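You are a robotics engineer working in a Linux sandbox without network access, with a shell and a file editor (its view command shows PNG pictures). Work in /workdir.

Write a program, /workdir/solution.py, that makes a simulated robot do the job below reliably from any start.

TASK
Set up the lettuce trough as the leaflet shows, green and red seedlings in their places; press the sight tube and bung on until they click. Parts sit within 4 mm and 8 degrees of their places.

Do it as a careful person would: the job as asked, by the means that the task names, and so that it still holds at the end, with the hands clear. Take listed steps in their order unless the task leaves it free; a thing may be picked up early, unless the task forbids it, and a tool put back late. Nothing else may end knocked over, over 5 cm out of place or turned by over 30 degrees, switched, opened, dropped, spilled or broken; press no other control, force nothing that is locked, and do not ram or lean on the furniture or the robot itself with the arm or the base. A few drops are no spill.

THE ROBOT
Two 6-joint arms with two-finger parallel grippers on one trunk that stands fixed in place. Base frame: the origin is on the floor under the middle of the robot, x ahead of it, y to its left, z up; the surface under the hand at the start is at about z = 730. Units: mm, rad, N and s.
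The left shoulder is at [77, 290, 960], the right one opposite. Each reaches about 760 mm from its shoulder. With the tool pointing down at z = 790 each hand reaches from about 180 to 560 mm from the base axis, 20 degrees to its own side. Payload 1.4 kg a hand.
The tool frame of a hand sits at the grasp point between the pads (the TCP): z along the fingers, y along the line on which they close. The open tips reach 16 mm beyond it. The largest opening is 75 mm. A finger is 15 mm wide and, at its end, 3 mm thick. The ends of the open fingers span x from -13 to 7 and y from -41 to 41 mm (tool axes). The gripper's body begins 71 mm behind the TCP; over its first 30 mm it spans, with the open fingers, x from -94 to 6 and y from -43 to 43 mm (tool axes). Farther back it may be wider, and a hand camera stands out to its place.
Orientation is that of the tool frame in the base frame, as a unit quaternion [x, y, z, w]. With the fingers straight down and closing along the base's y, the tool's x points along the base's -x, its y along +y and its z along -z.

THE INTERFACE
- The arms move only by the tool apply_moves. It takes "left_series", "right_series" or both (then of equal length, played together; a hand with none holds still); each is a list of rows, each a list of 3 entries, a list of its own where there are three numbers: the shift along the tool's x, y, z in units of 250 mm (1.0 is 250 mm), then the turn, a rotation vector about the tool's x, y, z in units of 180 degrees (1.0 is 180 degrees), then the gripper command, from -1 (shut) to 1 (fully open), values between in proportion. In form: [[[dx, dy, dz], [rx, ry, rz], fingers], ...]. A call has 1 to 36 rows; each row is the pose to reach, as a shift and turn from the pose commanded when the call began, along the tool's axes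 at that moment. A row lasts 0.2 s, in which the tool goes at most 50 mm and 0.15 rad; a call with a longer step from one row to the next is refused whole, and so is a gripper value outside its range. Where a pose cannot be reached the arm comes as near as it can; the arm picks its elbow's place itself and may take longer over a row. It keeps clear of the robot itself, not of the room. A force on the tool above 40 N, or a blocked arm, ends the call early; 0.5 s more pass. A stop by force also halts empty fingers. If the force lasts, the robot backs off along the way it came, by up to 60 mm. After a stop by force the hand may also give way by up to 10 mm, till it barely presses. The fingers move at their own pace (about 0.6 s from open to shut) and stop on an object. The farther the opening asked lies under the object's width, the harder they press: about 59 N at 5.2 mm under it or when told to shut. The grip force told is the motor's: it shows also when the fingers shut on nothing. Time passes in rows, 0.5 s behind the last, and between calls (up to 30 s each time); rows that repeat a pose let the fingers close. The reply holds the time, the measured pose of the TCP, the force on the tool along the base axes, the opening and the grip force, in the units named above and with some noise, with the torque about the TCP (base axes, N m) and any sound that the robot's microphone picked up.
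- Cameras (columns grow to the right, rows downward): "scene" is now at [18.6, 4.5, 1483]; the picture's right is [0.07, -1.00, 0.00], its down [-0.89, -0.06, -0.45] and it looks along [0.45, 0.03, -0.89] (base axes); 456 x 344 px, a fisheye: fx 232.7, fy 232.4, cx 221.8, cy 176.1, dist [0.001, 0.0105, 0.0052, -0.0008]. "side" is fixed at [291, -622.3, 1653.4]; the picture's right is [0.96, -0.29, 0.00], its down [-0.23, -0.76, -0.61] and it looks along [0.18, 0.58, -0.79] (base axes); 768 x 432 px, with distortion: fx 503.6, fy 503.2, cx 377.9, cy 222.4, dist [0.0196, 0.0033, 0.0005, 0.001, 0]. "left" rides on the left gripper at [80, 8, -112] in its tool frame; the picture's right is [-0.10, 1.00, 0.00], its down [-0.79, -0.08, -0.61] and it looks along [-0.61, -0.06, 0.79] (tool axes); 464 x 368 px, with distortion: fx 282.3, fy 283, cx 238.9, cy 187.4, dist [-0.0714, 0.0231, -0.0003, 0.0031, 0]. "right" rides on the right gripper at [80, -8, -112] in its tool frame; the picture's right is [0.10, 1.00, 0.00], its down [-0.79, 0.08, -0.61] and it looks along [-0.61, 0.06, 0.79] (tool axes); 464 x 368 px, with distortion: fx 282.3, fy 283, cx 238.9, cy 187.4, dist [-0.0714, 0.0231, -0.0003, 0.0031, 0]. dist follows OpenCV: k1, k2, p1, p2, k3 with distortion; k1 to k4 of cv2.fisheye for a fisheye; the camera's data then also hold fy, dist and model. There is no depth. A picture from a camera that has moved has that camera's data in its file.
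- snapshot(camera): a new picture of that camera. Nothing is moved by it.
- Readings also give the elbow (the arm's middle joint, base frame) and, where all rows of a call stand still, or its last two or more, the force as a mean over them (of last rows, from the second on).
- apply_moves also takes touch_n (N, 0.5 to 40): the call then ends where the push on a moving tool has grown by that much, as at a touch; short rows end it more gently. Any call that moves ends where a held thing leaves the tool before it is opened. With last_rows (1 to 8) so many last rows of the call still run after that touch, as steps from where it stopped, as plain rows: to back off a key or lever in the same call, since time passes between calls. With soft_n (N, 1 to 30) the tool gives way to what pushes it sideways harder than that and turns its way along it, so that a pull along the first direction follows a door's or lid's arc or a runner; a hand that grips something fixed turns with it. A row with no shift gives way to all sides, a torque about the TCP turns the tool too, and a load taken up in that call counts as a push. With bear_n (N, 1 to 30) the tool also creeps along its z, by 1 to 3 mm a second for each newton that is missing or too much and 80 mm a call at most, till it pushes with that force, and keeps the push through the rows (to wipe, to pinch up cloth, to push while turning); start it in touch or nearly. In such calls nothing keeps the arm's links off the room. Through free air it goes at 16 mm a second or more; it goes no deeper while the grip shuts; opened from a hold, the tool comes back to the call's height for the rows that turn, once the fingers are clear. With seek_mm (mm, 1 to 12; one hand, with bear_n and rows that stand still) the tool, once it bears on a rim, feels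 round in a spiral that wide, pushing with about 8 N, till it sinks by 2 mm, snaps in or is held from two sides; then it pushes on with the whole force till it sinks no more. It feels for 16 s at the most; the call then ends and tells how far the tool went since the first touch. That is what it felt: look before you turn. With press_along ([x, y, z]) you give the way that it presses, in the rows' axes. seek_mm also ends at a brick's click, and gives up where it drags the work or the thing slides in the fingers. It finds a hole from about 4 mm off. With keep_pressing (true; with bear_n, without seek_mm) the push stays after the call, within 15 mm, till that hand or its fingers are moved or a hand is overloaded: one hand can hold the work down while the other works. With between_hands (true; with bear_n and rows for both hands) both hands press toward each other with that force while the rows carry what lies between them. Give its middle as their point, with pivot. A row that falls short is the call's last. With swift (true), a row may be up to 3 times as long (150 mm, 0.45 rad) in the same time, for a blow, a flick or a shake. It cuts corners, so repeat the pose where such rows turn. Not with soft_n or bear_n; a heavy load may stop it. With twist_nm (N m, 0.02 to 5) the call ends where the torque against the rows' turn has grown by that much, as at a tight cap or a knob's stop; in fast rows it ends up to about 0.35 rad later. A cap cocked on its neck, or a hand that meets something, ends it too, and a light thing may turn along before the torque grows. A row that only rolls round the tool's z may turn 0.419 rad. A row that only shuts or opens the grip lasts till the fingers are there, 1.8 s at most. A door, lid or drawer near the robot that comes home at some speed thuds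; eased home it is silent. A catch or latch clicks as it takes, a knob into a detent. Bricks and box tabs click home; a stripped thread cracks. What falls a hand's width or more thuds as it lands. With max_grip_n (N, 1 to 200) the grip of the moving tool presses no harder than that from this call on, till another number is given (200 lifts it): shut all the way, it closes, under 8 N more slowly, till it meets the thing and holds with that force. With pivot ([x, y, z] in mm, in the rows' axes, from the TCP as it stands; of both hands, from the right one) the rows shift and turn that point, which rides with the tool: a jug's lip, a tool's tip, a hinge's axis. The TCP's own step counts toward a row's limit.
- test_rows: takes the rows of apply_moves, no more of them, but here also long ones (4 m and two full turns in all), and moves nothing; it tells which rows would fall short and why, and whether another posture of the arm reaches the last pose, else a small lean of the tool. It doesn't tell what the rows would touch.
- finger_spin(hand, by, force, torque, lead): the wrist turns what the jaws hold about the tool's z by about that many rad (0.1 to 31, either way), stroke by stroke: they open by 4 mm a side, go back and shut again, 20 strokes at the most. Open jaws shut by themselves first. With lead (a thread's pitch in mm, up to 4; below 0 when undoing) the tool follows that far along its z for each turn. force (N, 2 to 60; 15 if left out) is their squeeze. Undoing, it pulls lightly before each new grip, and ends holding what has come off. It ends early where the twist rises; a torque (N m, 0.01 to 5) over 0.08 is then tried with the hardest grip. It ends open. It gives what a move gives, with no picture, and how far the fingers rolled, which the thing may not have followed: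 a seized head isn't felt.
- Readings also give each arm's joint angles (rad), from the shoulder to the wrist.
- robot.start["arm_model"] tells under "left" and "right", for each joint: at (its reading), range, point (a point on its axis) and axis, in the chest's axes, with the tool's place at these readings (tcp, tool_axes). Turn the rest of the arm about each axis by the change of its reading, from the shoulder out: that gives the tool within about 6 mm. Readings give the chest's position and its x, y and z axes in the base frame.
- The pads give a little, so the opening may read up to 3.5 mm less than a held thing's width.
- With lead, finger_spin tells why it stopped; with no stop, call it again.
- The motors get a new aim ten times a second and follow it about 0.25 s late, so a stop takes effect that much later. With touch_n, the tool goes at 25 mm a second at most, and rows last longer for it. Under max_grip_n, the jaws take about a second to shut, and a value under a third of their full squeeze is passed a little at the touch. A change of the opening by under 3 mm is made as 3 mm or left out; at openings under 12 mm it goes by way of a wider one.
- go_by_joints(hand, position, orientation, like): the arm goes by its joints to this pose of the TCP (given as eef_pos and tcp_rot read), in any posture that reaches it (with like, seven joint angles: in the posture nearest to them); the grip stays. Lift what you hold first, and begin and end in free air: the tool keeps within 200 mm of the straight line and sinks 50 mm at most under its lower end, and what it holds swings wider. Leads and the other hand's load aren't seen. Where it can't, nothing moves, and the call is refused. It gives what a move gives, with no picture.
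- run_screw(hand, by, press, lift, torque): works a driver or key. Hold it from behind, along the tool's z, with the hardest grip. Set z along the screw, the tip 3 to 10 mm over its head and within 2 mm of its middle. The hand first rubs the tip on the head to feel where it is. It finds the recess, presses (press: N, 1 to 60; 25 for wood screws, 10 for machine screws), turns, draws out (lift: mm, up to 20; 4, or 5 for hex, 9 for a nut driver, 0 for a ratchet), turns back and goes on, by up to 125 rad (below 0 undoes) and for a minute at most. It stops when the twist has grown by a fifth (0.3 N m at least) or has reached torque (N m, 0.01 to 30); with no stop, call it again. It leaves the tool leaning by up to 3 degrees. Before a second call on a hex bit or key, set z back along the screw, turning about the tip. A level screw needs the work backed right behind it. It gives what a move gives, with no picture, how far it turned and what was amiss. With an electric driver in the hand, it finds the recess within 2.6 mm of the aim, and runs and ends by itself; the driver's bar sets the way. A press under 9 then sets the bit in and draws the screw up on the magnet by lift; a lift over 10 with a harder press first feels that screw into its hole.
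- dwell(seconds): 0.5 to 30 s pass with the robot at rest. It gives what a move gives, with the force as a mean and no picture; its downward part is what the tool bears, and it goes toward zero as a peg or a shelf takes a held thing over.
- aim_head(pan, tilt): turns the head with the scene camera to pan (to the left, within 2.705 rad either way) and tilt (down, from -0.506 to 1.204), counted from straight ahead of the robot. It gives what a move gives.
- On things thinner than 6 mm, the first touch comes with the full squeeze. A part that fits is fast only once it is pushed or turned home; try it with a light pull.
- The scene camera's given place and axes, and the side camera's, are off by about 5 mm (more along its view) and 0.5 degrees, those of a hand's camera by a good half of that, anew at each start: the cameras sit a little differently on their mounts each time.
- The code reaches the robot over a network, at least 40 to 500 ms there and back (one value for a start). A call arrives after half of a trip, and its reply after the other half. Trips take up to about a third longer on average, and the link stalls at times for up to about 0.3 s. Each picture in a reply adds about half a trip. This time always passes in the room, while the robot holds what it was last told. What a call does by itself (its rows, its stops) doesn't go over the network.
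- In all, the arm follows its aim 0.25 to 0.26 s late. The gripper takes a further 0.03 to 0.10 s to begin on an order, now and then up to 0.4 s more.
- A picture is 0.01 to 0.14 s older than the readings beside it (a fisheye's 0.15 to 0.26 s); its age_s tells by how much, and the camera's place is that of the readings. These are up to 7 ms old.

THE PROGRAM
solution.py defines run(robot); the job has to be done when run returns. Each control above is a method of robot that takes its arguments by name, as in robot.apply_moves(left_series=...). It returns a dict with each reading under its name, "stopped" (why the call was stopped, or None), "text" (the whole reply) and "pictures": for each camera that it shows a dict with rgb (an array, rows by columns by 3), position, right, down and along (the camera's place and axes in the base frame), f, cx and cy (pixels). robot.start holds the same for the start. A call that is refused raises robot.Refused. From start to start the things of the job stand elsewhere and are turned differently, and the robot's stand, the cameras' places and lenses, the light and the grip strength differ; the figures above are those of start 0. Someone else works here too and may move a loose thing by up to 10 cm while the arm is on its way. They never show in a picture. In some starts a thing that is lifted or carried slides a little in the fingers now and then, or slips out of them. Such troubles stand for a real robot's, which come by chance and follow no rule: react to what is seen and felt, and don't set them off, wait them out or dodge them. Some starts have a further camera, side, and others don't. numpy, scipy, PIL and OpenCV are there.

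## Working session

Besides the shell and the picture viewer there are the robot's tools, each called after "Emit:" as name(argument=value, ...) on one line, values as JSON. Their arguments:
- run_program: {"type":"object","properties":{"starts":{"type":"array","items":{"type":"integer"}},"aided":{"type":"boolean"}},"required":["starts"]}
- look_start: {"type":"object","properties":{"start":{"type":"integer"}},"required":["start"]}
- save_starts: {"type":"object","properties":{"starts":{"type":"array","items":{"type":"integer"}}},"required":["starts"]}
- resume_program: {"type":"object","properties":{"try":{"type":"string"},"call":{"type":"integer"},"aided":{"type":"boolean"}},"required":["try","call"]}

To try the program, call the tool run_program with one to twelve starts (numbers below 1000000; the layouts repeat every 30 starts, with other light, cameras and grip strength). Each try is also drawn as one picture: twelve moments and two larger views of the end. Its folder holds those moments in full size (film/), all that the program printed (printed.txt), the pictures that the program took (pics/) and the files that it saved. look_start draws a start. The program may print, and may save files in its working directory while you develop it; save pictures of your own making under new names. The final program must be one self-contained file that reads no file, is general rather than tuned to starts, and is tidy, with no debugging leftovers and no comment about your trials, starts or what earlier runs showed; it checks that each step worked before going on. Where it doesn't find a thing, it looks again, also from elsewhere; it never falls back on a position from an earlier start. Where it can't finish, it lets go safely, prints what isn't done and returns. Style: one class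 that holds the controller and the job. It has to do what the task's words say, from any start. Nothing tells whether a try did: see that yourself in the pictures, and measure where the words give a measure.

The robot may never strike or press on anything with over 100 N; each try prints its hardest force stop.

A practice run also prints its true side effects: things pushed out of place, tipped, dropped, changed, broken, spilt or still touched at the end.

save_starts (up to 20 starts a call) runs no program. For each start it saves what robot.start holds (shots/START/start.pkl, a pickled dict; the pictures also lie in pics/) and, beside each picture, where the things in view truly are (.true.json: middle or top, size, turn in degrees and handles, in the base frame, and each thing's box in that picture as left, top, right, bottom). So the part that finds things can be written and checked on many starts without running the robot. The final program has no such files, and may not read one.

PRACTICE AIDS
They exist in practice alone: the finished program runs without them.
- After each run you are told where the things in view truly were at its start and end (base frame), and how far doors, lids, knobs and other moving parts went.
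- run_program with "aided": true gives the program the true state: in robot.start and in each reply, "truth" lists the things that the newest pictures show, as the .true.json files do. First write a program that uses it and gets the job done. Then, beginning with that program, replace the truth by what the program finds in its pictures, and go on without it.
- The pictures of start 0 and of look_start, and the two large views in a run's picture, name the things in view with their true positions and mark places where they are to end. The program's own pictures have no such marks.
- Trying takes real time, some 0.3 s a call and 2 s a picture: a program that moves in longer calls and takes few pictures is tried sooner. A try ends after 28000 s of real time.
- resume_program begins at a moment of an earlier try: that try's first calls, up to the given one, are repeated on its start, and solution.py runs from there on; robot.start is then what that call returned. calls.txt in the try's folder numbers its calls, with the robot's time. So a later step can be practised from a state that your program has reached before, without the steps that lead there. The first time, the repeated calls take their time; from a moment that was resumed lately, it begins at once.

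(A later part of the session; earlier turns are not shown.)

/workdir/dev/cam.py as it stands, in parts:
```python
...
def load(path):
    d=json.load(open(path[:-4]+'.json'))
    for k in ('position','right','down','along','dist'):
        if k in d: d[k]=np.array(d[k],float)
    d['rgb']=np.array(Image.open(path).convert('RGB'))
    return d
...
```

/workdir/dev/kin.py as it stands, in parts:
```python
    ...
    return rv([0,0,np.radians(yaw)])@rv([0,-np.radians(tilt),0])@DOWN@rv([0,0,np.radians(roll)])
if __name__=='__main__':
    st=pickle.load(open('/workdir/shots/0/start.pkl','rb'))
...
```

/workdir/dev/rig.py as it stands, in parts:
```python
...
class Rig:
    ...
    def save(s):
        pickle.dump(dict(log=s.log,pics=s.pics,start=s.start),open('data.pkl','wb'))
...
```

Emit:
run_program(starts=[8])

```text
start 8: the program ran to its end; ended at 76 s after 77 calls; force stops 0; side effects: none; picture: runs/005_start8/film.png
truly, at the start (base frame, mm): lettuce trough middle [488.0, 30.0, 773.0], turned -90.0 degrees; level float middle [645.0, -205.0, 783.0], turned -90.0 degrees; trough lid middle [662.0, 30.0, 755.0], turned -90.0 degrees; net cup middle [465.0, 265.0, 761.0], turned -90.0 degrees; green lettuce seedling middle [465.0, -280.0, 777.0], turned -90.0 degrees; net cup middle [465.0, 340.0, 761.0], turned -90.0 degrees; red lettuce seedling middle [465.0, -205.0, 777.0], turned -40.0 degrees; net cup middle [465.0, 415.0, 761.0], turned -90.0 degrees; green lettuce seedling middle [545.0, -280.0, 777.0], turned 10.0 degrees; net cup middle [545.0, 265.0, 761.0], turned -90.0 degrees; red lettuce seedling middle [465.0, -355.0, 777.0], turned 60.0 degrees; net cup middle [545.0, 340.0, 761.0], turned -90.0 degrees; green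 lettuce seedling middle [545.0, -355.0, 777.0], turned 110.0 degrees; net cup middle [545.0, 415.0, 761.0], turned -90.0 degrees; red lettuce seedling middle [545.0, -205.0, 777.0], turned 160.0 degrees; sight tube middle [645.0, -280.0, 762.0], turned -90.0 degrees
truly, at the end (base frame, mm): lettuce trough middle [488.0, 30.0, 773.0], turned -90.0 degrees; level float middle [645.0, -205.0, 783.0], turned -90.0 degrees; trough lid middle [662.0, 30.0, 755.0], turned -90.0 degrees; net cup middle [465.0, 265.0, 761.0], turned -90.0 degrees; green lettuce seedling middle [465.0, -280.0, 777.0], turned -90.0 degrees; net cup middle [465.0, 340.0, 761.0], turned -90.0 degrees; red lettuce seedling middle [465.0, -205.0, 777.0], turned -40.0 degrees; net cup middle [465.0, 415.0, 761.0], turned -90.0 degrees; green lettuce seedling middle [545.0, -280.0, 777.0], turned 10.0 degrees; net cup middle [545.0, 265.0, 761.0], turned -90.0 degrees; red lettuce seedling middle [465.0, -355.0, 777.0], turned 60.0 degrees; net cup middle [545.0, 340.0, 761.0], turned -90.0 degrees; green lettuce seedling middle [545.0, -355.0, 777.0], turned 110.0 degrees; net cup middle [545.0, 415.0, 761.0], turned -90.0 degrees; red lettuce seedling middle [545.0, -205.0, 777.0], turned 160.0 degrees; sight tube middle [645.0, -280.0, 762.0], turned -90.0 degrees
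9.9 cmd [330. 300. 950.] dp [-8.   1.1 -0.2] dR [-0.1  1.1 -0.5] dq(mrad) [ -2.8 -13.7  20.   12.1  -1.6 -12. ] F [-1.5, 0.3, -0.2] w 74.9
 left t 41.8 cmd [420. 340. 900.] dp [-5.7 -2.3  2.4] dR [-0.1  0.3  0.5] dq(mrad) [  2.9 -18.   21.6   3.7  -1.7   9.7] F [-2.2, 0.4, -1.2] w 74.9
 left t 43.5 cmd [470. 340. 860.] dp [ 1.3  1.6 10.1] dR [ 0.4 -0.4  0.3] dq(mrad) [  0.2 -13.3 -21.3  25.8   7.6   3.5] F [0.1, 0.1, 1.1] w 74.9
 left t 45.2 cmd [540. 340. 860.] dp [-0.5  4.4  5.1] dR [ 0.7 -0.7  0.1] dq(mrad) [ -5.6 -19.4  13.6  -8.9   9.8  -6.6] F [-3.9, 0.1, -0.9] w 74.9
 left t 47.1 cmd [620. 300. 850.] dp [-5.   0.3  2.7] dR [-0.3  0.6 -0.8] dq(mrad) [ -1.8 -17.3  17.5  10.6 -10.6 -10.1] F [-3.5, -0.2, 0.6] w 74.9
 left t 48.8 cmd [660. 290. 810.] dp [0.2 1.2 8.5] dR [-0.4 -0.2 -0.7] dq(mrad) [ -4.3 -10.  -15.   23.2 -15.3 -12.2] F [-0.7, -0.2, 1.2] w 74.9
 left t 51.2 cmd [600. 200. 880.] dp [ -2.9   0.2 -18.3] dR [0.3 1.6 0.7] dq(mrad) [  1.7  24.1  19.1 -16.8   5.5  12.5] F [-0.9, -0.2, -1.7] w 74.9
 left t 53.1 cmd [520. 130. 900.] dp [  4.3  -5.9 -10.2] dR [-0.3  0.2 -1. ] dq(mrad) [  6.2  38.1 -27.2  -8.7 -10.   -9.8] F [3.9, -1.7, 0.5] w 74.9
 left t 55.2 cmd [480. 100. 860.] dp [ 1.2 -1.6  3.8] dR [-0.5 -0.6 -0.3] dq(mrad) [  1.5 -14.1  11.1 -10.5  -3.7  -4.4] F [-4.2, 2.2, -0.3] w 74.9
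 left t 57.3 cmd [450.  60. 900.] dp [-1.4  0.6 -8.2] dR [ 0.4  1.9 -0.7] dq(mrad) [ -3.3  33.1 -26.5  23.3 -11.4 -11.8] F [4.7, -1.9, 1.0] w 74.9
 left t 59.7 cmd [560.  80. 870.] dp [-7.1  3.4  3.4] dR [0.5 0.6 0.8] dq(mrad) [  2.  -30.   37.4   5.2  10.1  13.9] F [-3.1, 2.3, -0.1] w 74.9
 left t 61.4 cmd [620.  80. 850.] dp [-6.7  1.5  2.5] dR [0.4 1.  0.7] dq(mrad) [  2.7 -16.8  15.4  21.6   7.6  12.4] F [-4.5, 1.9, -1.4] w 74.9
 left t 63.9 cmd [640.  45. 840.] dp [ 0.9 -1.   9.8] dR [-0.4 -0.1 -0.8] dq(mrad) [ -2.4 -14.4  -9.7  15.6 -15.7  -7.5] F [1.2, -0.2, 0.9] w 74.9
 left t 67.5 cmd [560. 160. 860.] dp [-1.3 -0.3 -3.6] dR [ 0.5 -0.1  0.7] dq(mrad) [  5.9  -5.7  22.1 -19.8  14.5  13.6] F [-2.4, 0.6, -0.8] w 74.9
 left t 69.8 cmd [480.  40. 920.] dp [ -1.7  -1.3 -10.1] dR [ 0.1  0.8 -0.9] dq(mrad) [  1.9  14.3  14.  -14.   -8.5 -12.8] F [-2.2, 1.0, -0.6] w 74.9
 left t 71.8 cmd [400. 100. 950.] dp [ 2.6 -5.  -4.1] dR [-0.5 -0.3 -1. ] dq(mrad) [  5.9  11.2  -1.  -17.8  -8.2  -9.6] F [2.0, -1.6, 0.9] w 74.9
 left t 75.2 cmd [270. 450. 980.] dp [-2.   0.4  1.4] dR [ 0.  -0.5  0.3] dq(mrad) [ -7.5 -11.2   6.2  -1.5  -3.7  -0.7] F [-0.7, -1.3, -1.1] w 74.9
```

```bash
cd /workdir/dev; cat > mont.py <<'E'
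import sys,pickle,cv2,numpy as np
from PIL import Image
def montage(ims,cols,path,labels=None):
    h=max(i.shape[0] for i in ims);w=max(i.shape[1] for i in ims)
    rows=(len(ims)+cols-1)//cols
    M=np.zeros((rows*h,cols*w,3),np.uint8)
    for k,im in enumerate(ims):
        im=np.ascontiguousarray(im)
        if im.ndim==2: im=np.dstack([im]*3)
        if labels: cv2.putText(im,str(labels[k]),(4,14),0,0.5,(255,255,0),1)
        M[k//cols*h:k//cols*h+im.shape[0],k%cols*w:k%cols*w+im.shape[1]]=im
    Image.fromarray(M).save(path)
if __name__=='__main__':
    d=pickle.load(open(f'/workdir/runs/{sys.argv[1]}/data.pkl','rb'))
    P=d['pics'];cam=sys.argv[2]
    idx=[i for i,p in enumerate(P) if p['cam']==cam] if not cam[0].isdigit() else [int(a) for a in cam.split(',')]
    s=float(sys.argv[4]) if len(sys.argv)>4 else 1
    ims=[cv2.resize(P[i]['rgb'][::-1,::-1] if P[i]['cam'] in('left','right') else P[i]['rgb'],None,fx=s,fy=s,interpolation=cv2.INTER_CUBIC) for i in idx]
    montage(ims,int(sys.argv[3]),sys.argv[5] if len(sys.argv)>5 else '/tmp/a.png',[f"{i} {P[i]['tag']}" for i in idx])
E
python3 mont.py 005_start8 right 4 1 /tmp/a.png; python3 mont.py 005_start8 left 4 1 /tmp/b.png; head -20 ../runs/005_start8/printed.txt
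```

```text
 right t 3.8 cmd [ 330. -300.  950.] dp [-6.  -2.1  0.4] dR [0.2 0.5 0.5] dq(mrad) [ -7.3 -16.4  19.7   5.3  -3.6 -16.2] F [-2.5, 0.9, -1.1] w 74.9
 right t 5.8 cmd [ 420. -280.  920.] dp [-1.  -1.7  2.3] dR [ 0.3 -0.5  0.1] dq(mrad) [ -5.7 -14.9  12.5  -6.   -4.8  -7.6] F [-3.3, -1.2, -1.0] w 74.9
 right t 7.6 cmd [ 480. -280.  900.] dp [-6.6 -0.1  2.7] dR [0.3 0.9 0.1] dq(mrad) [ -2.2 -13.5   9.9  20.5  -7.7  -3.5] F [-3.4, -0.4, -0.9] w 74.9
 right t 9.5 cmd [ 560. -280.  890.] dp [-4.7  1.6  3.8] dR [0.7 0.7 0. ] dq(mrad) [ -1.5 -10.1   2.4  22.  -10.8   3. ] F [-5.0, -0.4, -0.7] w 74.9
 right t 11.4 cmd [ 640. -250.  880.] dp [ 0.3 -2.9  2.4] dR [ 0.2 -0.  -0.9] dq(mrad) [-6.1 -0.5 -5.5  6.1  1.  11.1] F [-4.6, -0.4, -1.4] w 74.9
 right t 13.3 cmd [ 640. -200.  870.] dp [ -2.1  -5.1 -13.4] dR [-0.5  1.7 -1. ] dq(mrad) [-6.1 26.5 -8.8 10.5 10.5  9. ] F [4.8, 0.4, -0.1] w 74.9
 right t 15.3 cmd [ 600. -150.  880.] dp [0.9 3.2 5.6] dR [ 0.6 -0.6  1.3] dq(mrad) [  0.3  -8.8  -2.1  -1.1 -14.9 -13.7] F [-5.6, -2.4, -1.0] w 74.9
 right t 17.3 cmd [ 520. -100.  900.] dp [ 0.1  1.3 -7.7] dR [0.1 0.9 0.8] dq(mrad) [ -0.3  22.9 -15.3   3.4 -12.4 -12.1] F [-2.4, -0.6, -1.0] w 74.9
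 right t 19.2 cmd [ 480. -100.  860.] dp [ 8.1  1.4 -0.1] dR [ 0.8 -1.5 -0.9] dq(mrad) [ -5.8   4.8 -15.  -21.3   0.3   9.6] F [-2.2, -2.2, -0.6] w 74.9
 right t 21.3 cmd [450. -60. 900.] dp [ 1.1 -0.9 -6.9] dR [-0.   1.2  0.5] dq(mrad) [ -6.5  25.6 -16.5   9.1 -13.2 -11.8] F [4.2, 2.2, 1.1] w 74.9
 right t 23.6 cmd [560. -60. 870.] dp [-3.8 -0.7  5.1] dR [-0.6  0.2 -0.8] dq(mrad) [  5.7 -14.6   6.1  15.5  14.2  13.3] F [-2.4, -1.4, 0.8] w 74.9
 right t 25.5 cmd [620. -60. 850.] dp [-2.6 -1.8  5.6] dR [-0.3  0.4 -0.9] dq(mrad) [  1.4 -12.7  -3.   22.9   9.2  12.5] F [-1.5, -1.4, 0.7] w 74.9
 right t 27.4 cmd [640. -20. 840.] dp [-2.8  1.6 -0.1] dR [-0.3  0.4  0.9] dq(mrad) [ 4.1 -2.5  0.7 10.7 -7.6 -9. ] F [2.1, 2.4, 0.3] w 74.9
 right t 30.2 cmd [ 560. -120.  860.] dp [ -4.6  -1.7 -20.6] dR [-1.   2.  -0.9] dq(mrad) [  1.9  30.5  18.9 -14.3  13.4  16.6] F [0.1, 0.4, -0.7] w 74.9
 right t 32.6 cmd [480. -40. 920.] dp [ -3.   -1.2 -19.6] dR [-0.8  2.2  1.1] dq(mrad) [ -2.4  30.5  17.5  -9.6 -15.5 -17.7] F [-0.9, 0.4, 0.0] w 74.9
 right t 34.5 cmd [ 400. -100.  950.] dp [ 3.4  5.4 -5.5] dR [0.3 0.3 1. ] dq(mrad) [  5.6  24.3 -15.5  -8.3  -9.1 -11.5] F [2.9, 2.5, 0.3] w 74.9
 right t 37.8 cmd [ 250. -450.  980.] dp [-2.7  3.2 -2.3] dR [ 0.1  0.  -0.7] dq(mrad) [  2.5 -13.2  23.5  -8.7   0.2  14.6] F [-1.5, 1.0, -1.2] w 74.9
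 left t 39.9 cmd [330. 300. 950.] dp [-8.   1.1 -0.2] dR [-0.1  1.1 -0.5] dq(mrad) [ -2.8 -13.7  20.   12.1  -1.6 -12. ] F [-1.5, 0.3, -0.2] w 74.9
 left t 41.8 cmd [420. 340. 900.] dp [-5.7 -2.3  2.4] dR [-0.1  0.3  0.5] dq(mrad) [  2.9 -18.   21.6   3.7  -1.7   9.7] F [-2.2, 0.4, -1.2] w 74.9
 left t 43.5 cmd [470. 340. 860.] dp [ 1.3  1.6 10.1] dR [ 0.4 -0.4  0.3] dq(mrad) [  0.2 -13.3 -21.3  25.8   7.6   3.5] F [0.1, 0.1, 1.1] w 74.9
```

View /tmp/a.png

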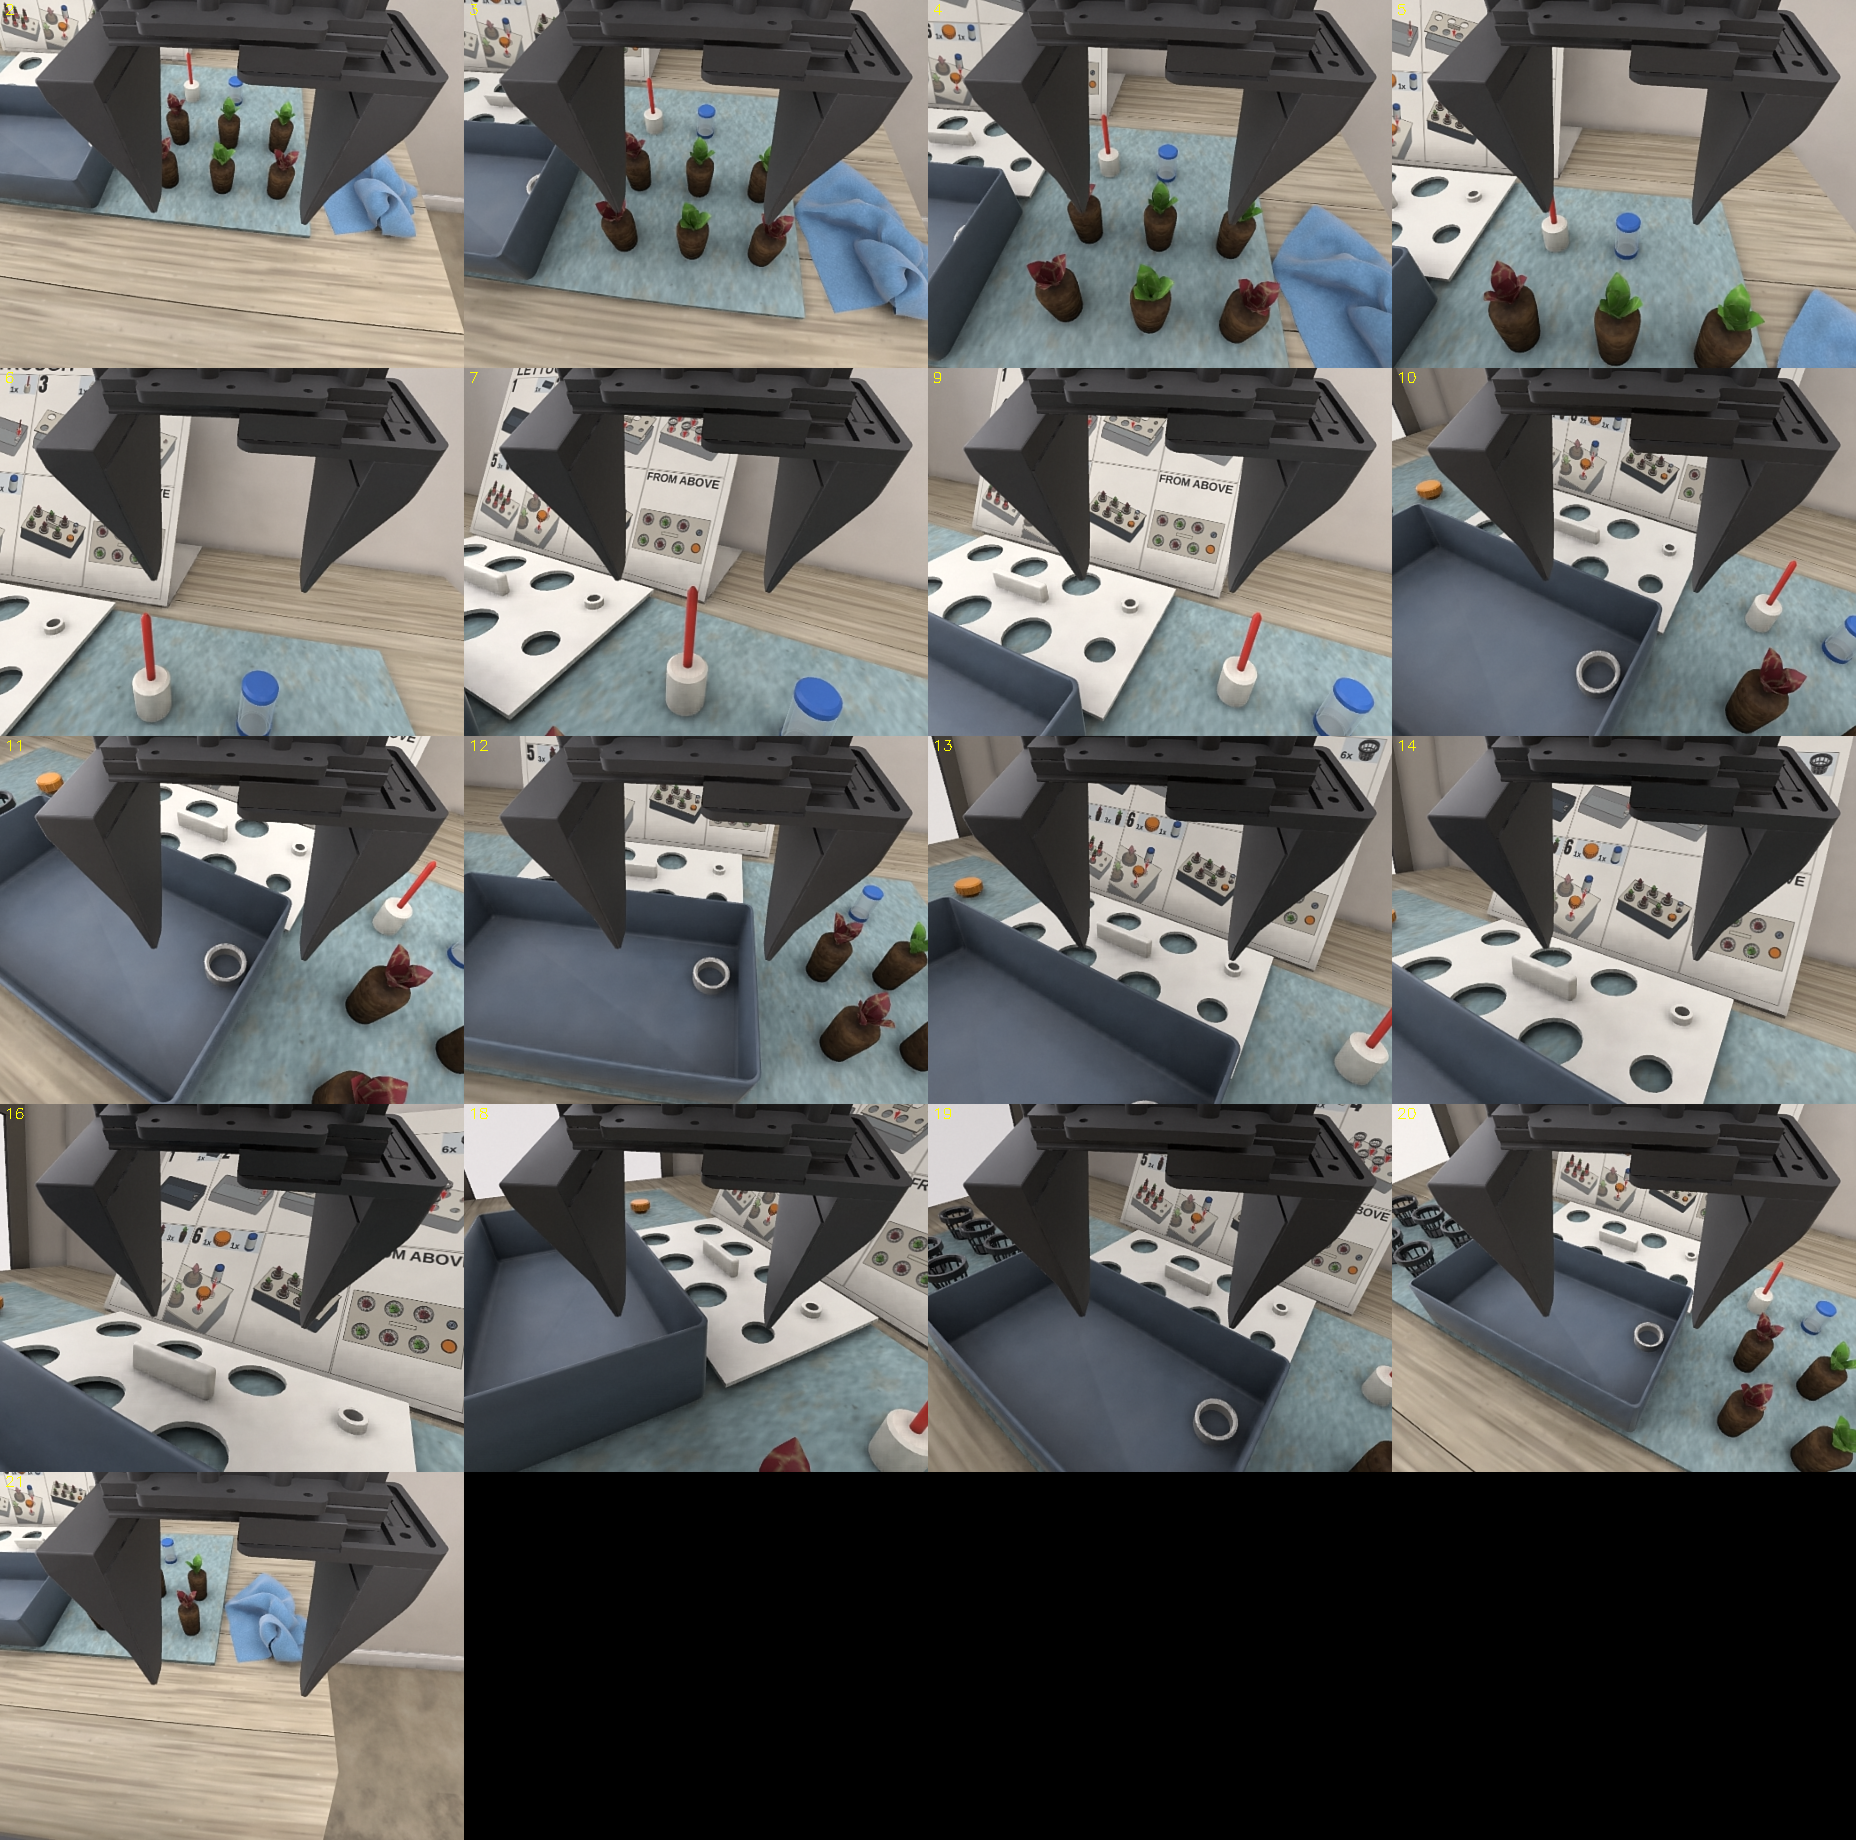

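View /tmp/b.png

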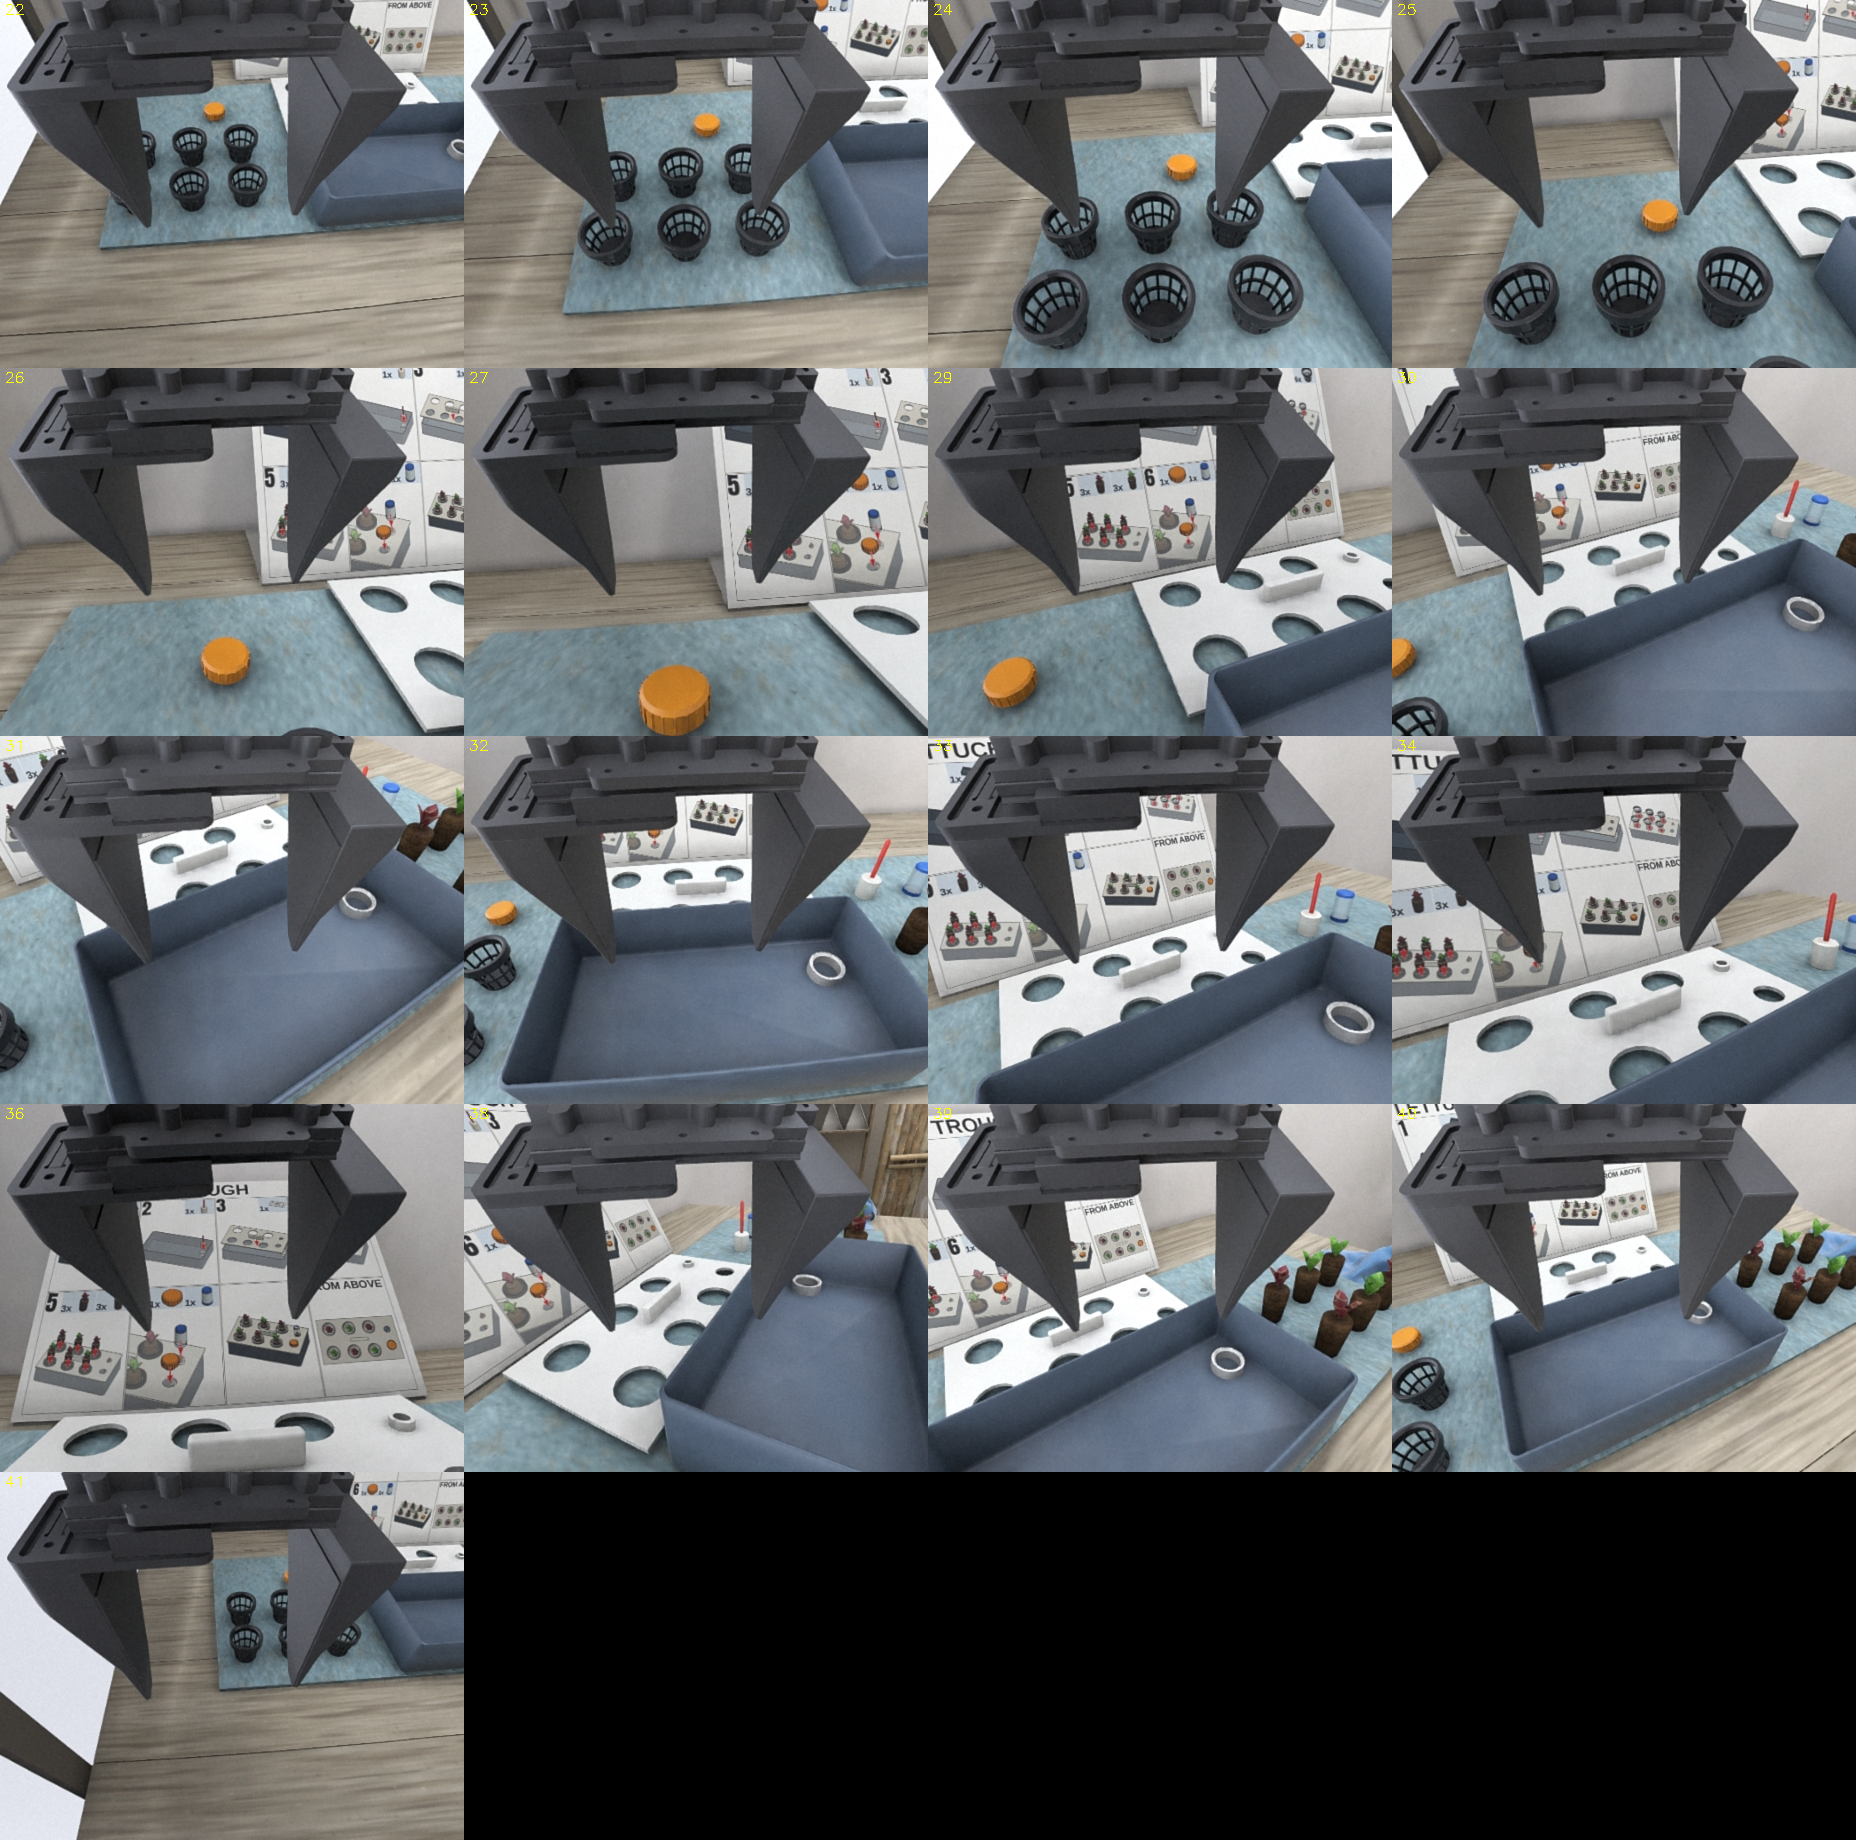

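```bash
cd /workdir/dev; python3 - <<'E'
import pickle,cv2,numpy as np
from mont import montage
d=pickle.load(open('/workdir/runs/005_start8/data.pkl','rb'));P=d['pics']
def crop(i,x,y,w,s):
    im=P[i]['rgb'][::-1,::-1][y:y+w,x:x+w]
    im=(255*(im/255.)**0.75).astype(np.uint8)
    return cv2.resize(im,(480,480),interpolation=cv2.INTER_CUBIC)
montage([crop(7,150,208,160,3),crop(6,200,258,110,3),crop(5,60,248,120,3),crop(24,170,238,130,3),crop(27,155,258,110,3),crop(16,300,258,110,3),crop(10,160,250,100,3),crop(36,170,208,160,3),crop(18,180,150,170,3)],3,'/tmp/a.png')
E
```

```text
(no output)
```

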